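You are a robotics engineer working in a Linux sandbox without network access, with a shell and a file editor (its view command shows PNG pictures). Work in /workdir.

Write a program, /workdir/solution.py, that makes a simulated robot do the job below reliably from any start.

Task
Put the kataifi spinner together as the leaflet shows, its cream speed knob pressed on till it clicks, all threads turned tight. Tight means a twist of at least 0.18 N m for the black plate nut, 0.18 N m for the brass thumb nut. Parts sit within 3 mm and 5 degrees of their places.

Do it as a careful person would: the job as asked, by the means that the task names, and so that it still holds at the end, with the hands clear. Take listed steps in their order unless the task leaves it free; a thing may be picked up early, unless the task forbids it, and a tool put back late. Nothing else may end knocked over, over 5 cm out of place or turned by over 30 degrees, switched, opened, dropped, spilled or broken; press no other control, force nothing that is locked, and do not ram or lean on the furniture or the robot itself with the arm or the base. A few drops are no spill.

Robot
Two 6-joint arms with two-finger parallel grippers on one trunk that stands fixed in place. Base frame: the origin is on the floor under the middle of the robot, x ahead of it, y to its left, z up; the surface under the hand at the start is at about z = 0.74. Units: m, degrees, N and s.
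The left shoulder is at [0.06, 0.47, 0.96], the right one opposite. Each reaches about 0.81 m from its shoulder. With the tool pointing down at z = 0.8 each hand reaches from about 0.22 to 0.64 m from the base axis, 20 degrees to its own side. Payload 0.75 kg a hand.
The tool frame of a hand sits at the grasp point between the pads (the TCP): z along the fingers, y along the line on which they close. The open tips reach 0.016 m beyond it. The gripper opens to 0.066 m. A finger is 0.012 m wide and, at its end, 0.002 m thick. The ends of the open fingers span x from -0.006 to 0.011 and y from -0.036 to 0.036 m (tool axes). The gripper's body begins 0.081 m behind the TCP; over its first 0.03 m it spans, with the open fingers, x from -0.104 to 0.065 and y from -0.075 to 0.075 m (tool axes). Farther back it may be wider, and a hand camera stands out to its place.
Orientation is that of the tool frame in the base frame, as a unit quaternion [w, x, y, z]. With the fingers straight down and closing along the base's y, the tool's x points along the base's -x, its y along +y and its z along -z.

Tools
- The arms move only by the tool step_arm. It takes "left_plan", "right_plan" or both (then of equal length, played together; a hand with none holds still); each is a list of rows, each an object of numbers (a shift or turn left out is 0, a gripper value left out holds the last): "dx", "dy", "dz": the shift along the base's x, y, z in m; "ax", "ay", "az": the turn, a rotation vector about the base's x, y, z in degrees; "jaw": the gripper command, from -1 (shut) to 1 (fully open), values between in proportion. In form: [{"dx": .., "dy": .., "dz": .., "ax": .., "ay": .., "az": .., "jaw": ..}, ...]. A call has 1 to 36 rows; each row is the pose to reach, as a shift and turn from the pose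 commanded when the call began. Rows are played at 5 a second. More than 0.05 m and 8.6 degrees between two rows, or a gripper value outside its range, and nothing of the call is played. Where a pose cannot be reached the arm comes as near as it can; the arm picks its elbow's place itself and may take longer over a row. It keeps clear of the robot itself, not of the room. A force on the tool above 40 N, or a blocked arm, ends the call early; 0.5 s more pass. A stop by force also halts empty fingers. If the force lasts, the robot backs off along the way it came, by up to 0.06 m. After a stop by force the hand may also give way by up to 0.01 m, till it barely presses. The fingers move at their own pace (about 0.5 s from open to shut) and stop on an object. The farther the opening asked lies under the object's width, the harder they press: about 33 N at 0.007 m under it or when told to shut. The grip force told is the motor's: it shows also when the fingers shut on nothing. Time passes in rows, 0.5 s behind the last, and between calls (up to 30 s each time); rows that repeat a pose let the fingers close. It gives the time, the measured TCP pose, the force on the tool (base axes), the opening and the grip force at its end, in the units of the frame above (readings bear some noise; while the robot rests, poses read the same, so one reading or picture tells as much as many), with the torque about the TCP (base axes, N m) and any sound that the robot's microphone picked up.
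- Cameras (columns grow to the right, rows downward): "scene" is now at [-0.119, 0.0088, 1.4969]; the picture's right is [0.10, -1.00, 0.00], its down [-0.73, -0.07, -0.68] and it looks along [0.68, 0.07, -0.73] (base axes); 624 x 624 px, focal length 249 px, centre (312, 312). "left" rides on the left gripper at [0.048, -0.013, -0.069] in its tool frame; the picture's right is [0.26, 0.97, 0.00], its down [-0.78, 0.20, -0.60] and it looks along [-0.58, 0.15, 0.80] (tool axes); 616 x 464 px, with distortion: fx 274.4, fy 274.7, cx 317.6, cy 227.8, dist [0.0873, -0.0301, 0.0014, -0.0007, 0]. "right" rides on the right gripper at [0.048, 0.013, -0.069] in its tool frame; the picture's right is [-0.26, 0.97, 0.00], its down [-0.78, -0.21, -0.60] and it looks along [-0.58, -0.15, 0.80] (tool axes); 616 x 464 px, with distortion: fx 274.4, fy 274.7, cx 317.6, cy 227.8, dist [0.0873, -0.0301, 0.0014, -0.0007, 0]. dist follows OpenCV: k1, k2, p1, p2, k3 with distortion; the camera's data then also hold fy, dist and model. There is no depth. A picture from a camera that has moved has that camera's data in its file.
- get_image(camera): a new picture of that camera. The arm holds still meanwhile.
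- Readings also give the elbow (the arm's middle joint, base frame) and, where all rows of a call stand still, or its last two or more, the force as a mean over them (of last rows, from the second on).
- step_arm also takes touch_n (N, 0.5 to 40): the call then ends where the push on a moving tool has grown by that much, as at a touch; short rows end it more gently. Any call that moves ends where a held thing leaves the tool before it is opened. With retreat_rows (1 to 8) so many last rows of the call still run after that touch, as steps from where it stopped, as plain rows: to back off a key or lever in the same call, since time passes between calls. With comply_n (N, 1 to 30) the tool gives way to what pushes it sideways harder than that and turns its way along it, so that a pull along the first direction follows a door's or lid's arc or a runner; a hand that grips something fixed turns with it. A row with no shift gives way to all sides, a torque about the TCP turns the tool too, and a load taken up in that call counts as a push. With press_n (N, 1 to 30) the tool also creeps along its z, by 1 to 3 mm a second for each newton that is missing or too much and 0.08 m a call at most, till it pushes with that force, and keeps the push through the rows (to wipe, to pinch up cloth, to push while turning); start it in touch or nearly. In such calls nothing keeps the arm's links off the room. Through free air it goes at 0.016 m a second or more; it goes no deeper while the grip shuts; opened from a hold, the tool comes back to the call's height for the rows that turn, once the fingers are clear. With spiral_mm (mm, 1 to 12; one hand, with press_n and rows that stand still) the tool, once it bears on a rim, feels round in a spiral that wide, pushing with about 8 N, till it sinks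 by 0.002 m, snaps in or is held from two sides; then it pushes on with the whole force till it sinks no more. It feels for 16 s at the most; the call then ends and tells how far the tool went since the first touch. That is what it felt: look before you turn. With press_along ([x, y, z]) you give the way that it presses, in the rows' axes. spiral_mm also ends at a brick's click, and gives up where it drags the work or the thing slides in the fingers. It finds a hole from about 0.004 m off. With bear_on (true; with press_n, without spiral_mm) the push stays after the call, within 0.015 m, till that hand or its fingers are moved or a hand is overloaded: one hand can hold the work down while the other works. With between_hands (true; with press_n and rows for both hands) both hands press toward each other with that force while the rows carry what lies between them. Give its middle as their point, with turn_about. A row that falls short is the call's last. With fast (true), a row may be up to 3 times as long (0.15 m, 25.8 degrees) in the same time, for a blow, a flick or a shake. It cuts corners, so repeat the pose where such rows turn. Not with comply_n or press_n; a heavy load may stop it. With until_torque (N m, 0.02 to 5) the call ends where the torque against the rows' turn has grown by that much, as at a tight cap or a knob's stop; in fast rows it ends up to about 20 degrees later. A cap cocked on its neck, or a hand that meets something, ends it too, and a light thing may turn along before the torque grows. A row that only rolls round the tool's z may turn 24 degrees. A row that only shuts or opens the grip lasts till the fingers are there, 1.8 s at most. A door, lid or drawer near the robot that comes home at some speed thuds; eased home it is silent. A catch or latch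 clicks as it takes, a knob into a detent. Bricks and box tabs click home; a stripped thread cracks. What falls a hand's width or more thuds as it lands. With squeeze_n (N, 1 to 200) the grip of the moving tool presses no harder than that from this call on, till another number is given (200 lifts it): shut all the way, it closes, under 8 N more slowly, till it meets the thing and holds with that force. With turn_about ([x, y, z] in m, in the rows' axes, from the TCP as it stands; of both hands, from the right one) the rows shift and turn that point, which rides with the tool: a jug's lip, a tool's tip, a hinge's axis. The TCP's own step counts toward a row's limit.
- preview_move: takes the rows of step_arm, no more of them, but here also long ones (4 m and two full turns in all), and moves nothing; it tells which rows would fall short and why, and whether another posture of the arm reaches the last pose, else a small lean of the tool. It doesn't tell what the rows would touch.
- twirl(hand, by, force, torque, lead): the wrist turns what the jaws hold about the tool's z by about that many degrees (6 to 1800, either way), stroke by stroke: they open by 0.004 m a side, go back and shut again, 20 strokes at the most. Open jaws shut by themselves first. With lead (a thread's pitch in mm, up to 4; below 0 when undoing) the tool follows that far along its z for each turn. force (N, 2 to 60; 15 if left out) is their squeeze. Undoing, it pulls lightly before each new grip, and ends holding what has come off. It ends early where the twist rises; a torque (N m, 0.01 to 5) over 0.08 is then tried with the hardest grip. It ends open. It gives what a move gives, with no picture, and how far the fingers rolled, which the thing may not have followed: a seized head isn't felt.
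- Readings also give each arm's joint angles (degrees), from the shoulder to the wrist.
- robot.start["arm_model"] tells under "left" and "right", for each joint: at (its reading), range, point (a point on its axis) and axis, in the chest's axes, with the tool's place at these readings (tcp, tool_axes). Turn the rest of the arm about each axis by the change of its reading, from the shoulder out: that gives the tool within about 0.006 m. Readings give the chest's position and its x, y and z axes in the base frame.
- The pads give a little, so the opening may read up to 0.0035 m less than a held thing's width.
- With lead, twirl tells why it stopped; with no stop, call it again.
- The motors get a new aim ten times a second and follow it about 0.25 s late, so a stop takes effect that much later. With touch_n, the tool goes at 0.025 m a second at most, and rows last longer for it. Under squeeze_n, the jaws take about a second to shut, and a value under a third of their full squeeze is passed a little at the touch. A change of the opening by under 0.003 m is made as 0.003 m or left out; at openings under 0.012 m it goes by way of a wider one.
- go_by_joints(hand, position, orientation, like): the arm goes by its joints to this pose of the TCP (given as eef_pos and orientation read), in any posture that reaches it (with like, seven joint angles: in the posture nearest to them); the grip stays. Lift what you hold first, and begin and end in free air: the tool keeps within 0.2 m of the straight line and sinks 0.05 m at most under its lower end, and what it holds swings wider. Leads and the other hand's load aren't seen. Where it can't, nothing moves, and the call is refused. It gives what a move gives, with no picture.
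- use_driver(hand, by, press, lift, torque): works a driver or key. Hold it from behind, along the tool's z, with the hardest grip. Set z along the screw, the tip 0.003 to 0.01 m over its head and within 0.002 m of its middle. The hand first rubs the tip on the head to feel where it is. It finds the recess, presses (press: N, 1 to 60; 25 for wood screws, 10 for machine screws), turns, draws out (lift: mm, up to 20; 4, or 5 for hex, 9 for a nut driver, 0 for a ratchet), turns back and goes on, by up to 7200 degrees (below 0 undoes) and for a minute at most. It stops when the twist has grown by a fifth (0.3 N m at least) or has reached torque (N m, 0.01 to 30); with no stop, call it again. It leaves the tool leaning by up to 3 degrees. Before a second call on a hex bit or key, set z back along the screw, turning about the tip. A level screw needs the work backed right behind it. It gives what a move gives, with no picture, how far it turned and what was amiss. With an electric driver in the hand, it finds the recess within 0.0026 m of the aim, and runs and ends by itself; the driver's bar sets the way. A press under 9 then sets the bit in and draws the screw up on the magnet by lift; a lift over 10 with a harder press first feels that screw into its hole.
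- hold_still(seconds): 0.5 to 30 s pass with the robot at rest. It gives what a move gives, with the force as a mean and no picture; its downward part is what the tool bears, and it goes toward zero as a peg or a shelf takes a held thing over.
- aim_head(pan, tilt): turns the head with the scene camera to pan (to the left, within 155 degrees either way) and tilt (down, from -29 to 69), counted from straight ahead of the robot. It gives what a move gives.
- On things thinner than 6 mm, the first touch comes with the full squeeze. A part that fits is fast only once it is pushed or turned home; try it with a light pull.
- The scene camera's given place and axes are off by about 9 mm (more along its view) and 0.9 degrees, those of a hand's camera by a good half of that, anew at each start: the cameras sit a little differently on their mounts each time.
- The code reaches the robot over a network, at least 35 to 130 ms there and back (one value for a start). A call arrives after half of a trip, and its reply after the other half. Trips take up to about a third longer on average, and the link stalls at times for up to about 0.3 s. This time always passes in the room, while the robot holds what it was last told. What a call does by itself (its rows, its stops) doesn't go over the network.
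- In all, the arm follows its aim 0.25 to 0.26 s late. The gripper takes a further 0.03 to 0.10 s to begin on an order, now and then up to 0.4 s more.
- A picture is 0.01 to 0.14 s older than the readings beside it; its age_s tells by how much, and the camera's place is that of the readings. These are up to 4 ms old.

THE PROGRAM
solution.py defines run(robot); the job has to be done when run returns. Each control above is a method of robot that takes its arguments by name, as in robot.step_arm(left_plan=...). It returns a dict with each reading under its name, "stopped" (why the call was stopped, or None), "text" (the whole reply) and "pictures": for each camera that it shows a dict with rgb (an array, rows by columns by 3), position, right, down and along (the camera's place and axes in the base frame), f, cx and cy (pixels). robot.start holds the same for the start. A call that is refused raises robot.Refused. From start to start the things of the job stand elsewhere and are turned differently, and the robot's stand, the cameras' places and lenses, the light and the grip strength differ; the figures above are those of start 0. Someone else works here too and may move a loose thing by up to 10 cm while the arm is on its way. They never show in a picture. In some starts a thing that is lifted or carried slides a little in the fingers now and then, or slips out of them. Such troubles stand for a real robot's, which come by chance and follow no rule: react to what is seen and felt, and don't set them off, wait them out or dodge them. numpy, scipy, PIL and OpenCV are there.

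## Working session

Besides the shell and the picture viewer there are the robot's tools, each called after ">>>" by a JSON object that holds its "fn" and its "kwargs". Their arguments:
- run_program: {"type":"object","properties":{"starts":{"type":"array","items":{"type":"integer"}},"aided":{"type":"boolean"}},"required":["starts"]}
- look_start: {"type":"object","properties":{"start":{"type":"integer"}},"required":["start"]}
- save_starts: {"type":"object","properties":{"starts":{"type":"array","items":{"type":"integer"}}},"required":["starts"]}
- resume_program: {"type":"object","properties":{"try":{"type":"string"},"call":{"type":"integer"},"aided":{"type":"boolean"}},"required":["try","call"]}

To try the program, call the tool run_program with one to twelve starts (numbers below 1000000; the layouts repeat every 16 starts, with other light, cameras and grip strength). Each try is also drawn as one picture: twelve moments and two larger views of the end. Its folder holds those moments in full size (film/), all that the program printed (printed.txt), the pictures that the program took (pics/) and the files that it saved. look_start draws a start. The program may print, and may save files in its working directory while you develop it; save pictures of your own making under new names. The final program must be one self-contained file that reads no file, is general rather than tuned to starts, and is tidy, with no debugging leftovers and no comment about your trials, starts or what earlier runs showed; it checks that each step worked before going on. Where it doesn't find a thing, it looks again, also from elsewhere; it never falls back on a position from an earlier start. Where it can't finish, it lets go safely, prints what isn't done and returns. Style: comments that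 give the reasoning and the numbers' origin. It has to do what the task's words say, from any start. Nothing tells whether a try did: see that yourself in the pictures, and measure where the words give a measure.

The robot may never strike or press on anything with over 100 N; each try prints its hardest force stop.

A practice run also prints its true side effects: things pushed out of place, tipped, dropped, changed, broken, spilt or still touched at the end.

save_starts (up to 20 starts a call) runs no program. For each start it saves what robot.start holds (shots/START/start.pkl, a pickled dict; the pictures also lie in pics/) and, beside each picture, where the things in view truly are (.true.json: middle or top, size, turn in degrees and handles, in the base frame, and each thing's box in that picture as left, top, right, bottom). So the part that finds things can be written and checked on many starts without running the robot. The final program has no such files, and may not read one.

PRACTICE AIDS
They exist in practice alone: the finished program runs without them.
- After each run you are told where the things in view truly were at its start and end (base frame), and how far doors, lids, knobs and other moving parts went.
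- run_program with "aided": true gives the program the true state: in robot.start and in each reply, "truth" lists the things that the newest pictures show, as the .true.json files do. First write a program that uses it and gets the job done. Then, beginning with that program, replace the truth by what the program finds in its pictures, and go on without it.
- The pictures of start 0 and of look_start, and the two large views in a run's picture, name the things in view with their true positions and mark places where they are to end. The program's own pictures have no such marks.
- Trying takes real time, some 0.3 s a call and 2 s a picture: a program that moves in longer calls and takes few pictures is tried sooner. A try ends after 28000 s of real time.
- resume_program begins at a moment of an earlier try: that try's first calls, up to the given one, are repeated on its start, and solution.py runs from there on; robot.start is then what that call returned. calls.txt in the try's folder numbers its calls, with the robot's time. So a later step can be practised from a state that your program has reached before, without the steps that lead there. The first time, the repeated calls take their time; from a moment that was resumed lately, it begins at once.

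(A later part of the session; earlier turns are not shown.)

```bash
cd /workdir; cat src/h_job.py
```

```text
# ----------------------------------------------------------------------------
# The hands at the bench: getting about, and keeping track of what lies where.
# ----------------------------------------------------------------------------

PARKED = np.array([15, -25, 115, 0, 85, 0])  # the left arm's joints; the right one's mirror them
MIRROR = np.array([-1, 1, 1, -1, 1, -1])
DECKS = {"base": BASE_TOP, "plate": 6, "rack": RACK_TOP, "bar": 10}  # level tops, in mm
SHARP = 4  # the sharpness at which a nozzle is found surely: as from 0.5 m straight above


class Hand:
    def __init__(self, link, name):
        self.name, self.arm = name, Arm(link, name)
        self.eye = Eye(self.arm)
        self.parked = PARKED * (MIRROR if name == "right" else 1)
        self.held = self.in_hand = self.source = None  # a part, its pose in the tool, its last berth

    def skin(self):
        points = np.concatenate(gripper_skin(self.name, round(self.arm.opening, 3)))
        return np.r_[points, apply(self.in_hand, self.held.shape.skin)] if self.held else points


class Bench:
    def __init__(self, robot):
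        self.link = Link(robot)
        self.hands = [Hand(self.link, name) for name in SIDE]
        self.rng = np.random.default_rng(0)
        self.base = None
        self.parts = []  # all that is known and not in a hand, the base and the rack too
        self.lost = []  # where parts were last known that have gone from there
        self.surveyed = False

    def obstacles(self, without=None):
        things = [(ROBOT, np.eye(4))]
        if self.surveyed:
            things.append((LEAFLET, self.leaflet))
        else:  # the leaflet stands somewhere close behind the base, and anything may lie anywhere
            place = pose(self.base.pose[:3, 3])
            things.append((leaflet_shape(300), pose(0.135 * X) @ place))
            things.append((Shape().block([-300, -800, 0], [300, 800, 160]), place))
        return Obstacles(things + [(part.shape, part.pose) for part in self.parts if part is not without])

    def hiding(self, part):
        return [solid for other in self.parts if other is not part for solid in other.solids]

    def loose(self, kind):
        return [part for part in self.parts if part.kind == kind and not part.fitted]

    def travel(self, hand, goal):
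        """Takes a hand through free air to these joints, the other hand out of its way."""
        for other in self.hands:
            if other is not hand and np.abs(other.arm.joints - other.parked)[:3].max() > 5:
                self.go(other, other.parked)
        self.go(hand, goal)

    def go(self, hand, goal):
        route = plan_route(hand.arm, goal, self.obstacles(), hand.skin(), self.rng)
        stopped = hand.arm.follow(route, 0.6 if hand.held else 1) or hand.arm.step(goal, learn=False)["stopped"]
        if stopped:
            raise Trouble(stopped)

    def look_from(self, hand, q, tools, costs):
        """A picture from the cheapest of these vantages that is clear; None if none is."""
        obstacles, points = self.obstacles(), hand.skin()
        for k in np.argsort(costs)[:200]:
            if obstacles.clearance(tools[k], points)[0] > 0.02:
                self.travel(hand, q[k])
                return hand.eye.look()
        return None

    def calibrate(self):
        """Finds the base, and by it the cameras' and the arms' errors; returns the views."""
        pictures = self.link.robot.start["pictures"]
        scene = View(pictures["scene"])
        # The base stands crosswise, somewhere between the two arms.
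        guess = inv(scene.camera) @ flat(0.5, 0, TABLE, -90)
        seen = scene.camera @ cover_teal(scene, guess, spread_of([100, 50, 1], [0.1, 0.1, 8]), self.rng)
        self.base = Part("base", flat(*seen[:2, 3], TABLE, yaw_of(seen)))
        self.parts = [self.base]
        first = [hand.eye.look(pictures[hand.name]) for hand in self.hands]
        for hand, view in zip(self.hands, first):
            hand.arm.set_opening(0.04)
            if not hand.eye.find_mount([view, hand.eye.look()]):
                raise Trouble(f"the {hand.name} camera does not show its fingers")
            hand.arm.set_opening(FULL_OPENING)
        self.calibration = Calibration([hand.eye for hand in self.hands])
        self.calibration.add_thing(self.base)
        views = []
        for hand in self.hands:
            taken, found = [], 0
            while found < 6 and len(taken) < 10:
                q, tools = vantages(hand.eye, self.base.pose[:3, 3] + 0.05 * Z, (0.26, 0.33), (0, 15, 30, 45))
                costs = 0.35 * norm((q - (hand.arm.joints if taken else hand.parked)) * EFFORT)
                if taken:  # postures unlike the earlier ones tell the joints' errors apart
                    costs -= np.min([norm((q - t) * [2, 1.5, 1, 0.6, 1, 0.5]) for t in taken], 0)
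                views.append(self.look_from(hand, q, tools, costs))
                taken.append(hand.arm.joints)
                found += self.calibration.add_base_view(views[-1], self.rng)
            if found < 3:
                raise Trouble("the base is not to be found")
            hand.eye.wood = wood_in(views[-len(taken):])
        self.calibration.refine(views, (8, 4), [BASE_BOX])
        self.calibration.refine(views, (3, 2))
        return views

    def scan(self, views, low, high, sharp=SHARP):
        """Adds pictures to views until they show this part of the table sharply."""
        cells = np.stack(np.meshgrid(*(np.arange(a, b, 0.02) for a, b in zip(low, high)), [TABLE + 0.01]), -1)
        cells, solids = cells.reshape(-1, 3), self.hiding(None)
        cells = cells[~crosses(cells.mean(0) + 50 * Z, cells + 0.02 * Z, solids)]

        def missed(view, cells):
            return cells[(sharpness(view, cells) < sharp) | crosses(view.camera[:3, 3], cells, solids)]

        for view in views:
            cells = missed(view, cells)
        for hand in sorted(self.hands, key=lambda h: norm(h.arm.tool[:2, 3] - (low + high) / 2)):
            hand.arm.set_opening(FULL_OPENING)
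            pattern = hand.eye.look()
            for _ in range(3 + sharp):
                near = cells[SIDE[hand.name] * cells[:, 1] > -0.06]
                if len(near) < 4:
                    break
                height = min(0.32, 0.7 / np.sqrt(sharp))
                targets = near[self.rng.permutation(len(near))[:8]]
                q, tools = map(np.concatenate, zip(*(vantages(hand.eye, t, [height], (0, 20)) for t in targets)))
                gains = np.array([(sharpness(pattern, near, tool @ hand.eye.mount) > 1.1 * sharp).sum() for tool in tools])
                if gains.max(initial=0) < 4:
                    break
                view = self.look_from(hand, q, tools, 0.001 * norm((q - hand.arm.joints) * EFFORT) - gains / gains.max())
                if view is None:
                    break
                views.append(view)
                cells = missed(view, cells)

    def table(self):
        """The corners of the table's part that the arms reach."""
        middle = self.base.pose[:2, 3]
        return middle - [0.28, 0.58], middle + [0.2, 0.58]

    def missing(self, kind):
        return COUNTS.get(kind, 1) - sum(part.kind == kind for part in self.parts)

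    def find(self, views, low, high):
        """Adds to the known parts those that are missing and show in these views."""
        for kind in RESTS:
            if kind == "thumb nut":  # before it is mistaken for a nozzle's head
                self.find_racked(views)
            if self.missing(kind) > 0:
                self.parts += find_parts(kind, self.missing(kind), views, self.parts, low - 0.06, high + 0.06)

    def find_fallen(self, views):
        """Adds the missing parts that have come to rest on top of others."""
        for under in [part for part in self.parts if part.kind in DECKS]:
            floor, skin = under.pose[2, 3] + DECKS[under.kind] * MM, apply(under.pose, under.shape.skin)
            for kind in RESTS:
                if self.missing(kind) > 0:
                    found = find_parts(kind, self.missing(kind), views, self.parts,
                                       skin.min(0)[:2] - 0.03, skin.max(0)[:2] + 0.03, floor)
                    self.parts += [part for part in found if crosses(part.middle, [part.middle - Z], under.solids)[0]]

    def lose(self, part):
        dbg("   LOST", part.kind, part.middle)
        self.parts.remove(part)
        self.lost.append(part.middle[:2])

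    def recheck(self, views):
        """Follows the loose parts that these views show well, and gives up those that are gone."""
        for part in [part for part in self.parts[1:] if not part.fitted]:
            # A worth of 2.5 is that of a full view from 0.4 m above.
            fit = fit_part(part, views, self.hiding(part), 4, 4, least=2.5)
            if fit and fit.total >= 20 and fit.share < 0.25:
                dbg("   recheck", [v.index for v in views], part.kind, fit.share, fit.total)
                self.lose(part)
            elif fit and fit.share > 0.5:
                part.pose = levelled(fit.pose, part.pose)

    def search(self):
        """Looks for what is missing: around where it was, then all over, and then from nearer."""
        low, high = self.table()
        areas = [(np.clip(p - 0.14, low, high - 0.1), np.clip(p + 0.14, low + 0.1, high), 2 * SHARP) for p in self.lost]
        for low, high, sharp in areas + [(low, high, SHARP), (low, high, 2 * SHARP)]:
            if any(self.missing(kind) > 0 for kind in RESTS):
                dbg("search", [kind for kind in RESTS if self.missing(kind) > 0], low, high, sharp)
                views = []
                self.scan(views, low, high, sharp)
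                if views:
                    self.recheck(views)
                    self.find(views, low, high)
                    self.find_fallen(views)
        self.lost = []

    def follow_base(self, view, hiding=()):
        """Takes note if the base has been shifted; returns its pose as this view has it."""
        base = self.base
        sighting = [(base.shape, view, view.camera, self.hiding(base) + list(hiding))]
        fit = Fit(base.pose, resting_spread(base, [1.5, 1.5, 0.6], [0.1, 0.1, 0.5]), sighting, (8, 5, 3, 2))
        dbg("   base", view.index, round(fit.share, 2), fit.total, mmdeg(change(inv(base.pose) @ fit.pose)))
        if fit.total < 30:
            return base.pose
        if fit.share < 0.35:
            shifts = np.stack(np.meshgrid(*[np.arange(-0.1, 0.11, 0.02)] * 2, [0]), -1).reshape(-1, 3)
            spread = resting_spread(base, [12, 12, 0.6], [0.1, 0.1, 8])
            fit = max((Fit(pose(shift) @ base.pose, spread, sighting, (20, 12, 6, 3, 2)) for shift in shifts),
                      key=lambda fit: fit.count)
            if fit.share < 0.5 or fit.count < 30:
                return base.pose
        shift = levelled(fit.pose, base.pose) @ inv(base.pose)
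        posts = apply(base.pose, np.outer(POSTS, X) * MM)
        if norm(apply(shift, posts) - posts).max() > 0.8 * MM:  # twice the scatter between views
            dbg("   BASE MOVED")
            for part in [base] + [part for part in self.parts if part.fitted]:
                part.pose = shift @ part.pose
        return fit.pose

    def find_racked(self, views):
        for rack in self.loose("rack"):
            for x in RACK_HOLES:
                part = Part("nozzle", rack.pose @ pose(np.array([x, 0, RACK_TOP - NOZZLE_NECK]) * MM))
                if colour_at(views, "brass", part.top - 3 * MM * Z, 6 * MM) > 0.4:
                    if not any(overlap(part, other) for other in self.loose("nozzle")):
                        self.parts.append(part)

    def survey(self):
        views = self.calibrate()
        self.scan(views, *self.table())
        self.find(views, *self.table())
        # The larger parts pin the calibration down at the sides of the table, too.
        for part in self.parts:
            if part.kind in ("rack", "plate", "bar", "hopper", "lid", "hub", "sleeve"):
                part.pose = flat(*part.pose[:2, 3], TABLE, yaw_of(part.pose))
                self.calibration.add_thing(part)
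        self.calibration.refine(views, (6, 4, 3, 2, 2))
        # The base is the same both ways round but for the knob's shaft, in its steel washer.
        teal = [colour_at(views, "teal", apply(self.base.pose, np.array([k * SHAFT[0], k * SHAFT[1], 53]) * MM), 6 * MM)
                for k in (1, -1)]
        if teal[0] > teal[1]:
            self.base.pose = self.base.pose @ spin(180 * Z)
        self.find_leaflet(views)
        self.note_clutter(views)
        self.surveyed = True

    def find_leaflet(self, views):
        """The leaflet's foot: the stretch of its width, behind the base, at which the wood ends."""
        x, y = self.base.pose[:2, 3]
        xs, ys = x + np.arange(0.11, 0.27, 0.005), y + np.arange(-0.37, 0.37, 0.005)
        wood = plan_view(views, "wood", xs, ys, TABLE)[0]
        cells = np.stack(np.meshgrid(xs, ys, [TABLE], indexing="ij"), -1)[:, :, 0]

        def contrast(T):
            behind, aside, _ = np.moveaxis(apply(inv(T), cells), -1, 0)
            outside = np.maximum(-behind, np.abs(aside) - LEAFLET_HALF * MM)
            return wood[(outside > 0) & (outside < 0.015) & (behind < 0.04)].mean() - wood[(outside < 0) & (behind < 0.04)].mean()

        feet = [flat(x + a, y + b, TABLE, yaw) for a in np.arange(0.13, 0.22, 0.008)
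                for b in np.arange(-0.12, 0.121, 0.01) for yaw in range(-9, 10, 3)]
        self.leaflet = pose(-0.01 * X) @ max(feet, key=contrast)  # with 10 mm to spare

    def note_clutter(self, views):
        """Maps how far each cell of the table is from its edges and from things that are not the job's."""
        low, high = self.table()
        xs, ys = (np.arange(a, b, 0.01) for a, b in zip(low - 0.06, high + 0.08))
        wood, seen = plan_view(views, "wood", xs, ys, TABLE)
        self.cells = np.stack(np.meshgrid(xs, ys, [TABLE], indexing="ij"), -1)[:, :, 0]
        bare = (wood * seen > 0.5) & (self.cells[..., 0] > low[0])
        for part in self.parts:  # seen aslant, a part hides the table out to half its height
            skin = apply(part.pose, part.shape.skin)
            N, d = hull(skin[:, :2])
            bare |= (self.cells[..., :2] @ N.T - d).max(-1) < 0.015 + 0.5 * np.ptp(skin[:, 2])
        bare[[0, 1, -1]], bare[:, [0, -1]] = False, False
        self.room = 0.01 * cv2.distanceTransform(bare.astype(np.uint8), cv2.DIST_L2, 3)

    def clear_spots(self, part, yaws, margin):
        """Poses on the bare table at which a part keeps margin from all the others."""
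        rest = RESTS[part.kind][0][2]
        cells = self.cells[::2, ::2].reshape(-1, 3)
        poses = np.array([flat(*cell, yaw) @ rest for cell in cells for yaw in yaws])
        skin = part.shape.skin[apply(rest, part.shape.skin)[:, 2] < 0.007]
        index = ((skin @ poses[:, :3, :3].transpose(0, 2, 1) + poses[:, None, :3, 3] - self.cells[0, 0]) / 0.01).round()
        i, j = (np.clip(index[..., k], 0, n - 1).astype(int) for k, n in enumerate(self.room.shape))
        poses = poses[self.room[i, j].min(1) > min(margin + 0.005, 0.025)]
        if not len(poses):
            return poses
        others = self.obstacles(without=part)
        others.groups += Obstacles([(other.shape, other.home) for other in self.parts if other.home is not None]).groups
        return poses[others.clearance(raised(poses, 5 * MM), skin, margin, table=False) >= margin]
```

```bash
cd /workdir; cat src/g_room.py; cat dev/dbg.py
```

```text
# ----------------------------------------------------------------------------
# Keeping clear of things: the robot does not do that by itself.
# ----------------------------------------------------------------------------

DOWN = np.diag([-1.0, 1.0, -1.0])  # the tool pointing down, its camera toward the robot


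def lean_tool(azimuth, lean):
    """The tool leaning toward azimuth, the pads' line level, the camera on the low side."""
    return turn((azimuth + 180) * Z) @ turn(-lean * Y) @ DOWN


@functools.lru_cache(64)
def gripper_skin(hand, opening):
    """Points on the fingers and on the rest of the hand, in the tool's frame."""
    fingers = []
    for side in (-1, 1):
        blade, knuckle = finger_corners(opening, side)
        a, b = np.meshgrid(np.linspace(0, 1, 4), np.linspace(0, 1, 12) ** 1.3)
        for k in (0, 1):
            tip = blade[k] + a.reshape(-1, 1) * (blade[k + 2] - blade[k])
            root = blade[k + 4] + a.reshape(-1, 1) * (blade[k + 6] - blade[k + 4])
            fingers.append(tip + b.reshape(-1, 1) * (root - tip))
        fingers.append(knuckle)
    # The rail, the camera, the bracket opposite it and the motor, measured in the other hand's pictures.
    camera = drawn_mount(hand)[:3, 3] / MM
    body = Shape().block([-20, -76, -96], [20, 76, -74]).block(camera + [-22, -13, -21], camera + [17, 13, 1])
    body.block([-112, -22, -135], [-35, 22, -92]).drum(42, -235, -85)
    return np.concatenate(fingers), body.skin


def robot_shape():
    """The robot's deck and the arms' feet, with 10 mm to spare, as the robot wants."""
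    s = Shape()
    s.skin = np.array([[x, y, z] for x in (-0.3, 0.186) for y in (-0.8, 0.8) for z in (0.6, 0.845)])
    s.solids.append(hull(s.skin))
    for hand in SIDE:
        s.drum(105, 830, 1020, shoulder(hand)[:2] / MM)
    return s


def leaflet_shape(half):
    """The room that the leaning leaflet takes behind its foot, half mm to each side."""
    s = Shape()
    s.skin = np.array([[x, y, z] for x, z in ((0, 0), (105, 310), (260, 310), (260, 0)) for y in (-half, half)]) * MM
    s.solids.append(hull(s.skin))
    return s


LEAFLET_HALF = 205
ROBOT, LEAFLET = robot_shape(), leaflet_shape(LEAFLET_HALF + 15)


class Obstacles:
    """The table and some convex solids, each with the box that bounds it."""

    def __init__(self, things):
        self.groups = []
        for shape, T in things:
            skin = apply(T, shape.skin)
            self.groups.append((skin.min(0), skin.max(0), placed(shape.solids, T)))

    @property
    def solids(self):
        return [solid for _, _, solids in self.groups for solid in solids]

    def gaps(self, poses, points, enough=0.03):
        """For each pose, how far the points that it carries stay from the table and from each thing."""
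        poses = np.reshape(poses, (-1, 4, 4))
        P = (points @ poses[:, :3, :3].transpose(0, 2, 1) + poses[:, None, :3, 3]).reshape(-1, 3)
        gaps = np.full((len(poses), 1 + len(self.groups)), float(enough))
        gaps[:, 0] = np.minimum(P[:, 2].reshape(len(poses), -1).min(1) - TABLE, enough)
        least, most = P.min(0) - enough, P.max(0) + enough
        for k, (low, high, solids) in enumerate(self.groups, 1):
            if (low < most).all() and (high > least).all():
                near = np.flatnonzero(((P > low - enough) & (P < high + enough)).all(1))
                for N, d in solids if len(near) else ():
                    np.minimum.at(gaps[:, k], near // len(points), (P[near] @ N.T - d).max(1))
        return gaps

    def clearance(self, poses, points, enough=0.03, table=True):
        return self.gaps(poses, points, enough)[:, 0 if table else 1:].min(1)


def within_limits(q, margin=0):
    return ((q > JOINT_LOW + margin) & (q < JOINT_HIGH - margin)).all(-1)


EFFORT = np.array([1.5, 1.5, 1, 0.6, 0.7, 0.6])  # weighs the joints by how long their moves take


def plan_route(arm, goal, obstacles, points, rng):
    """The shortest clear way to goal through postures above its ends, drawn in or not."""
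    start = arm.joints
    ends = np.array([arm.forward(start), arm.forward(goal)])
    at_ends = obstacles.gaps(ends, points)

    def spare(postures):
        # Rows cut corners by a centimetre, so 2 cm are kept, but near the ends only what these have.
        poses = np.array([arm.forward(q) for q in postures])
        from_ends = norm(poses[:, None, :3, 3] - ends[:, :3, 3])[..., None]
        return (obstacles.gaps(poses, points) - np.minimum((at_ends - 0.002 + 0.25 * from_ends).min(1), 0.02)).min(1)

    @functools.cache
    def leg_spare(i, j):
        n = int(max(np.abs(nodes[i] - nodes[j]) / [1.5, 1.5, 2.5, 5, 5, 7])) + 2
        return spare(np.linspace(nodes[i], nodes[j], n)).min()

    nodes = [q + [0, -rise - 12 * tuck, 16 * tuck, 0, 0, 0]
             for q in (start, goal) for rise in (5, 10, 18, 28, 42) for tuck in (0, 1)]
    nodes += [arm.inverse(pose([-back, aside, up]) @ T) for T in ends for up in (0.03, 0.08, 0.16)
              for back, aside in ((0, 0), (0.05, 0), (0.11, 0), (0.03, 0.04), (0.03, -0.04))]
    between = start + rng.random((30, 6)) * (goal - start) + rng.normal([0, -25, 10, 0, 0, 0], 14, (30, 6))
    nodes = np.r_[nodes, between]
    nodes = nodes[((nodes > JOINT_LOW - [0, 15, 10, 5, 8, 5]) & (nodes < JOINT_HIGH + 3)).all(1)]
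    nodes = np.r_[[start, goal], nodes[spare(nodes) > 0]]
    for slack in (0, 0.008):
        lengths = norm((nodes[:, None] - nodes) * EFFORT) + 5
        for _ in range(250):
            before, way = dijkstra(lengths, indices=1, return_predecessors=True)[1], [0]
            while way[-1] not in (1, -9999):
                way.append(before[way[-1]])
            if way[-1] != 1:
                break
            blocked = next((leg for leg in zip(way, way[1:]) if leg_spare(*sorted(leg)) < -slack), None)
            if blocked is None:
                return nodes[way[1:]]
            lengths[blocked], lengths[blocked[::-1]] = np.inf, np.inf
    raise Trouble("found no clear way")


def vantages(eye, target, distances, tilts):
    """Reachable joints from which target shows in the half of the picture that the fingers leave free."""
    toward = shoulder(eye.arm.hand) - target
    azimuth = np.degrees(np.arctan2(toward[1], toward[0]))
    cameras = np.array([pose(target) @ spin((azimuth + a) * Z) @ spin(tilt * Y) @ pose(distance * Z)
                        for distance in distances for tilt in tilts
                        for a in (range(-150, 181, 30) if tilt else [0])])
    rolls = np.array([spin(roll * Z) @ spin(180 * X) @ spin(-17 * X) for roll in range(0, 360, 20)])
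    tools = (cameras[:, None] @ rolls).reshape(-1, 4, 4) @ inv(eye.mount)
    q = eye.arm.inverse(tools)
    good = within_limits(q, 4)
    return q[good], tools[good]


# ----------------------------------------------------------------------------
# Choosing a grip. The middle of the table is beyond a hand that points straight
# down, so the hand leans, and must be able to lean alike at both ends of a move.
# ----------------------------------------------------------------------------

# For each kind, in mm: its width between the pads, and the height at which their middle
# takes it, so that the tips stay 2 mm or more above whatever it stands on. Then the turn
# (degrees) after which it is the same again; for round parts, the step in which turns are tried.
HOLDS = {
    "hub": (44, 10.5, 90),
    "plate": (32.6, 16.5, 90),
    "plate nut": (29.6, 11, 10),
    "sleeve": (22, 46, 10),
    "bar": (40, 10.5, 180),
    "nozzle": (14, 41, 10),
    "hopper": (52, 45, 180),
    "thumb nut": (26.6, 13.5, 10),
    "lid": (14, 20.5, 180),
    "knob": (31.4, 12.5, 10),
    "rack": (48, 28, 360),
}
LEANS = range(-65, 71, 5)


@functools.lru_cache
def grips(kind):
    """The tool's possible poses in a part's frame, and what each costs."""
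    _, height, period = HOLDS[kind]
    leans, best, depth = LEANS, 10, 7
    if kind == "nozzle":  # taken lying and put upright, so that the lean is shared between both ends
        leans, best, depth = [k * lean for k in (-1, 1) for lean in range(40, 131, 5)], 60, 3.7
    if kind == "sleeve":  # which lies, if it has fallen
        leans = range(-130, 131, 5)
    # The pads' middle lies 2.8 mm beside the TCP, and their tips 16 mm beyond it.
    pads = pose(np.array([-2.8, 0, depth - 16]) * MM)
    azimuths = {90: range(0, 90, 10), 360: (0, 180)}.get(period, [0])
    poses = [pose(height * MM * Z, lean_tool(azimuth, lean)) @ pads for lean in leans for azimuth in azimuths]
    costs = [((abs(lean) - best) / 30) ** 2 + (lean < 0) for lean in leans for _ in azimuths]
    return np.array(poses), np.array(costs)


def strain(q):
    """What a posture costs: near a straight elbow or wrist, small moves come out coarse."""
    cost = 3 * ramp(q[..., 2], 55, 30) ** 2 + 2 * ramp(q[..., 4], 35, 15) ** 2
    cost += 2 * ramp(np.minimum(q - JOINT_LOW, JOINT_HIGH - q)[..., [0, 1, 3, 5]].min(-1), 25, 0) ** 2
    return np.where(within_limits(q), cost, np.inf)


class Berth:
    """A place of a part, with its poses that are all alike there. The part comes straight
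    down from rise above it, at entry it meets the peg or the hole that guides it, and it
    stands proud of its place until it is turned or pressed home."""

    def __init__(self, kind, T, entry, rise=0, seat=None, proud=0):
        self.kind, self.pose, self.entry, self.seat, self.proud = kind, T, entry, seat, proud
        self.rise = rise or entry + 0.016 + (0 if entry else 0.014)
        turns = np.arange(0, 360, HOLDS[kind][2])
        self.costs = np.zeros(len(turns))
        if abs(T[2, 2]) < 0.7:  # beside a wall, a lying part can be taken from a little to one side
            turns = np.add.outer([0, 180], [0, -9, 9, -18, 18]).ravel()
            self.costs = np.tile([0, 0.5, 0.5, 1.5, 1.5], 2)
        self.poses = np.array([T @ spin(a * Z) for a in turns])
        # An upright nozzle is let go of, and taken, with its head a little above its seat.
        least = 4 * MM if kind == "nozzle" and entry else 0
        self.moves = np.array([pose(h * Z) for h in np.linspace(least, self.rise, 2 + int(self.rise / 0.02))])


class Reach:
    """What it costs a hand to be at some berths with each grip. Reach is reckoned at
    once; clearance, which takes longer, only for those that look best."""

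    def __init__(self, hand, berths, poses, obstacles, plays, early=0):
        self.hand, self.obstacles, self.plays, self.early = hand, obstacles, plays, early
        self.berths = [berth for berth in berths for _ in berth.poses]
        self.places = np.concatenate([berth.poses for berth in berths])
        self.tools = self.places[:, None] @ poses
        self.cost = np.concatenate([strain(hand.arm.inverse(
            berth.moves[:, None, None] @ berth.poses[:, None] @ poses)).max(0) + berth.costs[:, None] for berth in berths])
        self.cost[self.tools[..., 2, 2] > 0.01] = np.inf
        self.opening = np.zeros(self.cost.shape)

    def check(self, i, k):
        """Adds the cost of tight room, and finds how far the jaws can open there."""
        berth, best = self.berths[i], (np.inf, FULL_OPENING)
        tools = raised(berth.moves @ self.tools[i, k], self.early)
        for extra, play in enumerate(self.plays):
            opening = min((HOLDS[berth.kind][0] + play) * MM, FULL_OPENING)
            fingers, body = gripper_skin(self.hand.name, opening)
            room = self.obstacles.clearance(tools, body, 0.015).min()
            if room < 4 * MM:
                break
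            gap = self.obstacles.clearance(tools, fingers, 0.005, table=False).min()
            # A fingertip may come to rest on the table, for the arm gives way.
            if gap > 1 * MM and apply(tools[0], fingers)[:, 2].min() > TABLE - 1 * MM:
                best = min(best, (3 * ramp(room, 0.015, 0.004) ** 2 + 2 * ramp(gap, 0.005, 0.001) + extra, opening))
        self.cost[i, k] += best[0]
        self.opening[i, k] = best[1]


def cheapest(reaches, costs, limit=np.inf):
    """The least total cost of one grip at all the reaches, the grip, and the place at each."""
    while True:
        total = costs + sum(reach.cost.min(0) for reach in reaches)
        k = total.argmin()
        if not total[k] < limit:
            return np.inf, None, None
        places = [reach.cost[:, k].argmin() for reach in reaches]
        unchecked = [(reach, i) for reach, i in zip(reaches, places) if not reach.opening[i, k]]
        if not unchecked:
            return total[k], k, places
        unchecked[0][0].check(unchecked[0][1], k)


# ---- dev only: logging and snapshots
import pickle as _pk, time as _tm, base64 as _b64, zlib as _zl, traceback as _tb
LOG = {'calls': [], 'views': [], 'notes': [], 'snaps': []}
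_call, _look, _run = Link.call, Eye.look, run
CALL0 = globals().get('CALL0', 0)
np.set_printoptions(suppress=True, linewidth=170, precision=2)
_print, _out = print, open('dbg.txt', 'w')
def print(*a):
    _print(*a, file=_out, flush=True)
    if a and str(a[0]).startswith(('TROUBLE', 'Traceback', 'cpu', 'Not done', 'Done')): _print(*[str(x)[-300:] for x in a])
def mmdeg(x): return (np.asarray(x) * [1000, 1000, 1000, 57.3, 57.3, 57.3]).round(1)
def dbg(*a, note=None, snap=None):
    if snap: globals()['snap'](snap)
    if note is not None: LOG['notes'].append(note)
    if a: print(*a)
def ncall(): return CALL0 + len(LOG['calls'])
def _c(self, name, **kw):
    try: r = _call(self, name, **kw)
    except Trouble as e:
        LOG['calls'].append((name, kw, {'text': str(e)})); print('   >> REFUSED', ncall(), str(e)[:200]); raise
    LOG['calls'].append((name, kw, {k: v for k, v in r.items() if k != 'pictures'}))
    ex = [l for l in r['text'].split('\n') if l and not l.startswith(('left_', 'right_', 'chest', 'head', 'clock', 'left joints', 'right joints', 'taken', 'stops so far'))]
    if ex and name != 'get_image': print('   >>', ncall(), r.get('clock'), name, ' | '.join(ex)[:260])
    return r
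def _l(self, picture=None):
    p = picture or self.arm.link.call('get_image', camera=self.arm.hand)['pictures'][self.arm.hand]
    v = _look(self, p); v.index = len(LOG['views'])
    LOG['views'].append(dict(hand=self.arm.hand, read=v.read, opening=v.opening, camera=v.camera, tool=v.tool, call=len(LOG['calls']),
        meta={k: x for k, x in p.items() if k != 'rgb'}, png=cv2.imencode('.jpg', np.asarray(p['rgb']), [cv2.IMWRITE_JPEG_QUALITY, 98, cv2.IMWRITE_JPEG_SAMPLING_FACTOR, cv2.IMWRITE_JPEG_SAMPLING_FACTOR_444])[1].tobytes()))
    return v
Link.call, Eye.look = _c, _l
def _plain(o, skip): return {k: v for k, v in vars(o).items() if k not in skip}
def state_of(job):
    P = lambda p: p and dict(_plain(p, ('shape', 'berth')), berth=p.berth and vars(p.berth))
    return _pk.loads(_pk.dumps(dict(parts=[P(p) for p in job.parts], job={k: v for k, v in vars(job).items() if isinstance(v, (bool, int, float, dict, set, np.ndarray)) or k == 'lost'},
        hands=[dict(arm=_plain(h.arm, ('link',)), eye=_plain(h.eye, ('arm',)), held=P(h.held), hand=_plain(h, ('arm', 'eye', 'held', 'source')), source=h.source and vars(h.source)) for h in job.hands])))
def restore(job, s):
    def P(d):
        if d is None: return None
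        p = Part(d['kind'], d['pose']); vars(p).update(d); vars(p).pop('fitted', 0)
        if p.berth: b = Berth.__new__(Berth); b.proud = 0; vars(b).update(p.berth); p.berth = b
        elif d.get('fitted'): p.berth = Berth(p.kind, p.pose, .04, seat=tuple(int(round(x)) for x in (inv(s['parts'][0]['pose']) @ p.pose)[:3, 3] / MM))
        return p
    job.parts = [P(d) for d in s['parts']]; job.base = job.parts[0]; vars(job).update(s['job'])
    for h, d in zip(job.hands, s['hands']):
        vars(h.arm).update(d['arm']); vars(h.eye).update(d['eye']); vars(h).update(d['hand']); h.held = P(d['held'])
        if d.get('source'): h.source = Berth.__new__(Berth); vars(h.source).update(d['source'])
def snap(label):
    job = LOG['job']; LOG['snaps'].append((ncall(), label, state_of(job)))
    print(f'== {label} call {ncall()} t {job.link.readings["clock"]} view {len(LOG["views"])}')
_init = Job.__init__
def _i(self, robot):
    _init(self, robot); LOG['job'] = self
    if 'SNAP' in globals(): restore(self, _pk.loads(_zl.decompress(_b64.b64decode(SNAP))))
Job.__init__ = _i
def run(robot):
    try: (dev_run if 'dev_run' in globals() else _run)(robot)
    except Exception: print('Traceback', _tb.format_exc()[-1500:])
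    finally:
        snap('end'); job = LOG.pop('job'); LOG['base'] = job.base and job.base.pose; LOG['truth0'] = robot.start.get('truth'); LOG['call0'] = CALL0
        LOG['arms'] = {h.name: (h.arm.offsets, h.arm.root, h.eye.mount) for h in job.hands}; LOG['woods'] = {h.name: h.eye.wood for h in job.hands}
        _pk.dump(LOG, open('log.pkl', 'wb')); print('cpu', round(_tm.process_time()), 'pictures', len(LOG['views']))
KIND={'spinner base':'base','black drive hub':'hub','copper hot plate':'plate','spacer sleeve':'sleeve','brass nozzle':'nozzle','nozzle bar':'bar','white batter hopper':'hopper','hopper lid':'lid','black plate nut':'plate nut','brass thumb nut':'thumb nut','cream speed knob':'knob'}
def truth(part):
    """true foot of a part in the base's frame (mm), tilt, yaw"""
    job = LOG['job']
    ts = [c[2]['truth'] for c in LOG['calls'][::-1] if isinstance(c[2].get('truth'), list)] + [job.link.robot.start.get('truth') or []]
    b = next((o for t in ts for o in t if o['name'] == 'spinner base'), None)
    if b is None: return ''
    yb = b['yaw'] + 180 * (abs(wrap(b['yaw'] - yaw_of(job.base.pose))) > 90)
    B = inv(flat(*b['centre'][:2], TABLE, yb)); want = apply(inv(job.base.pose), part.middle)
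    c = [o for o in ts[0] if KIND.get(o['name']) == part.kind]
    if not c: return 'T?'
    o = min(c, key=lambda o: norm(apply(B, o['centre']) - want)); p = apply(B, o['centre']) / MM
    return f"TRUE({p[0]:.0f},{p[1]:.0f},{p[2] - o['size'][2] / MM / 2:.1f}) tilt {o.get('tilt')} yaw {wrap(o['yaw'] - yb):.0f} base {b['centre'][:2]},{b['yaw']}"
```

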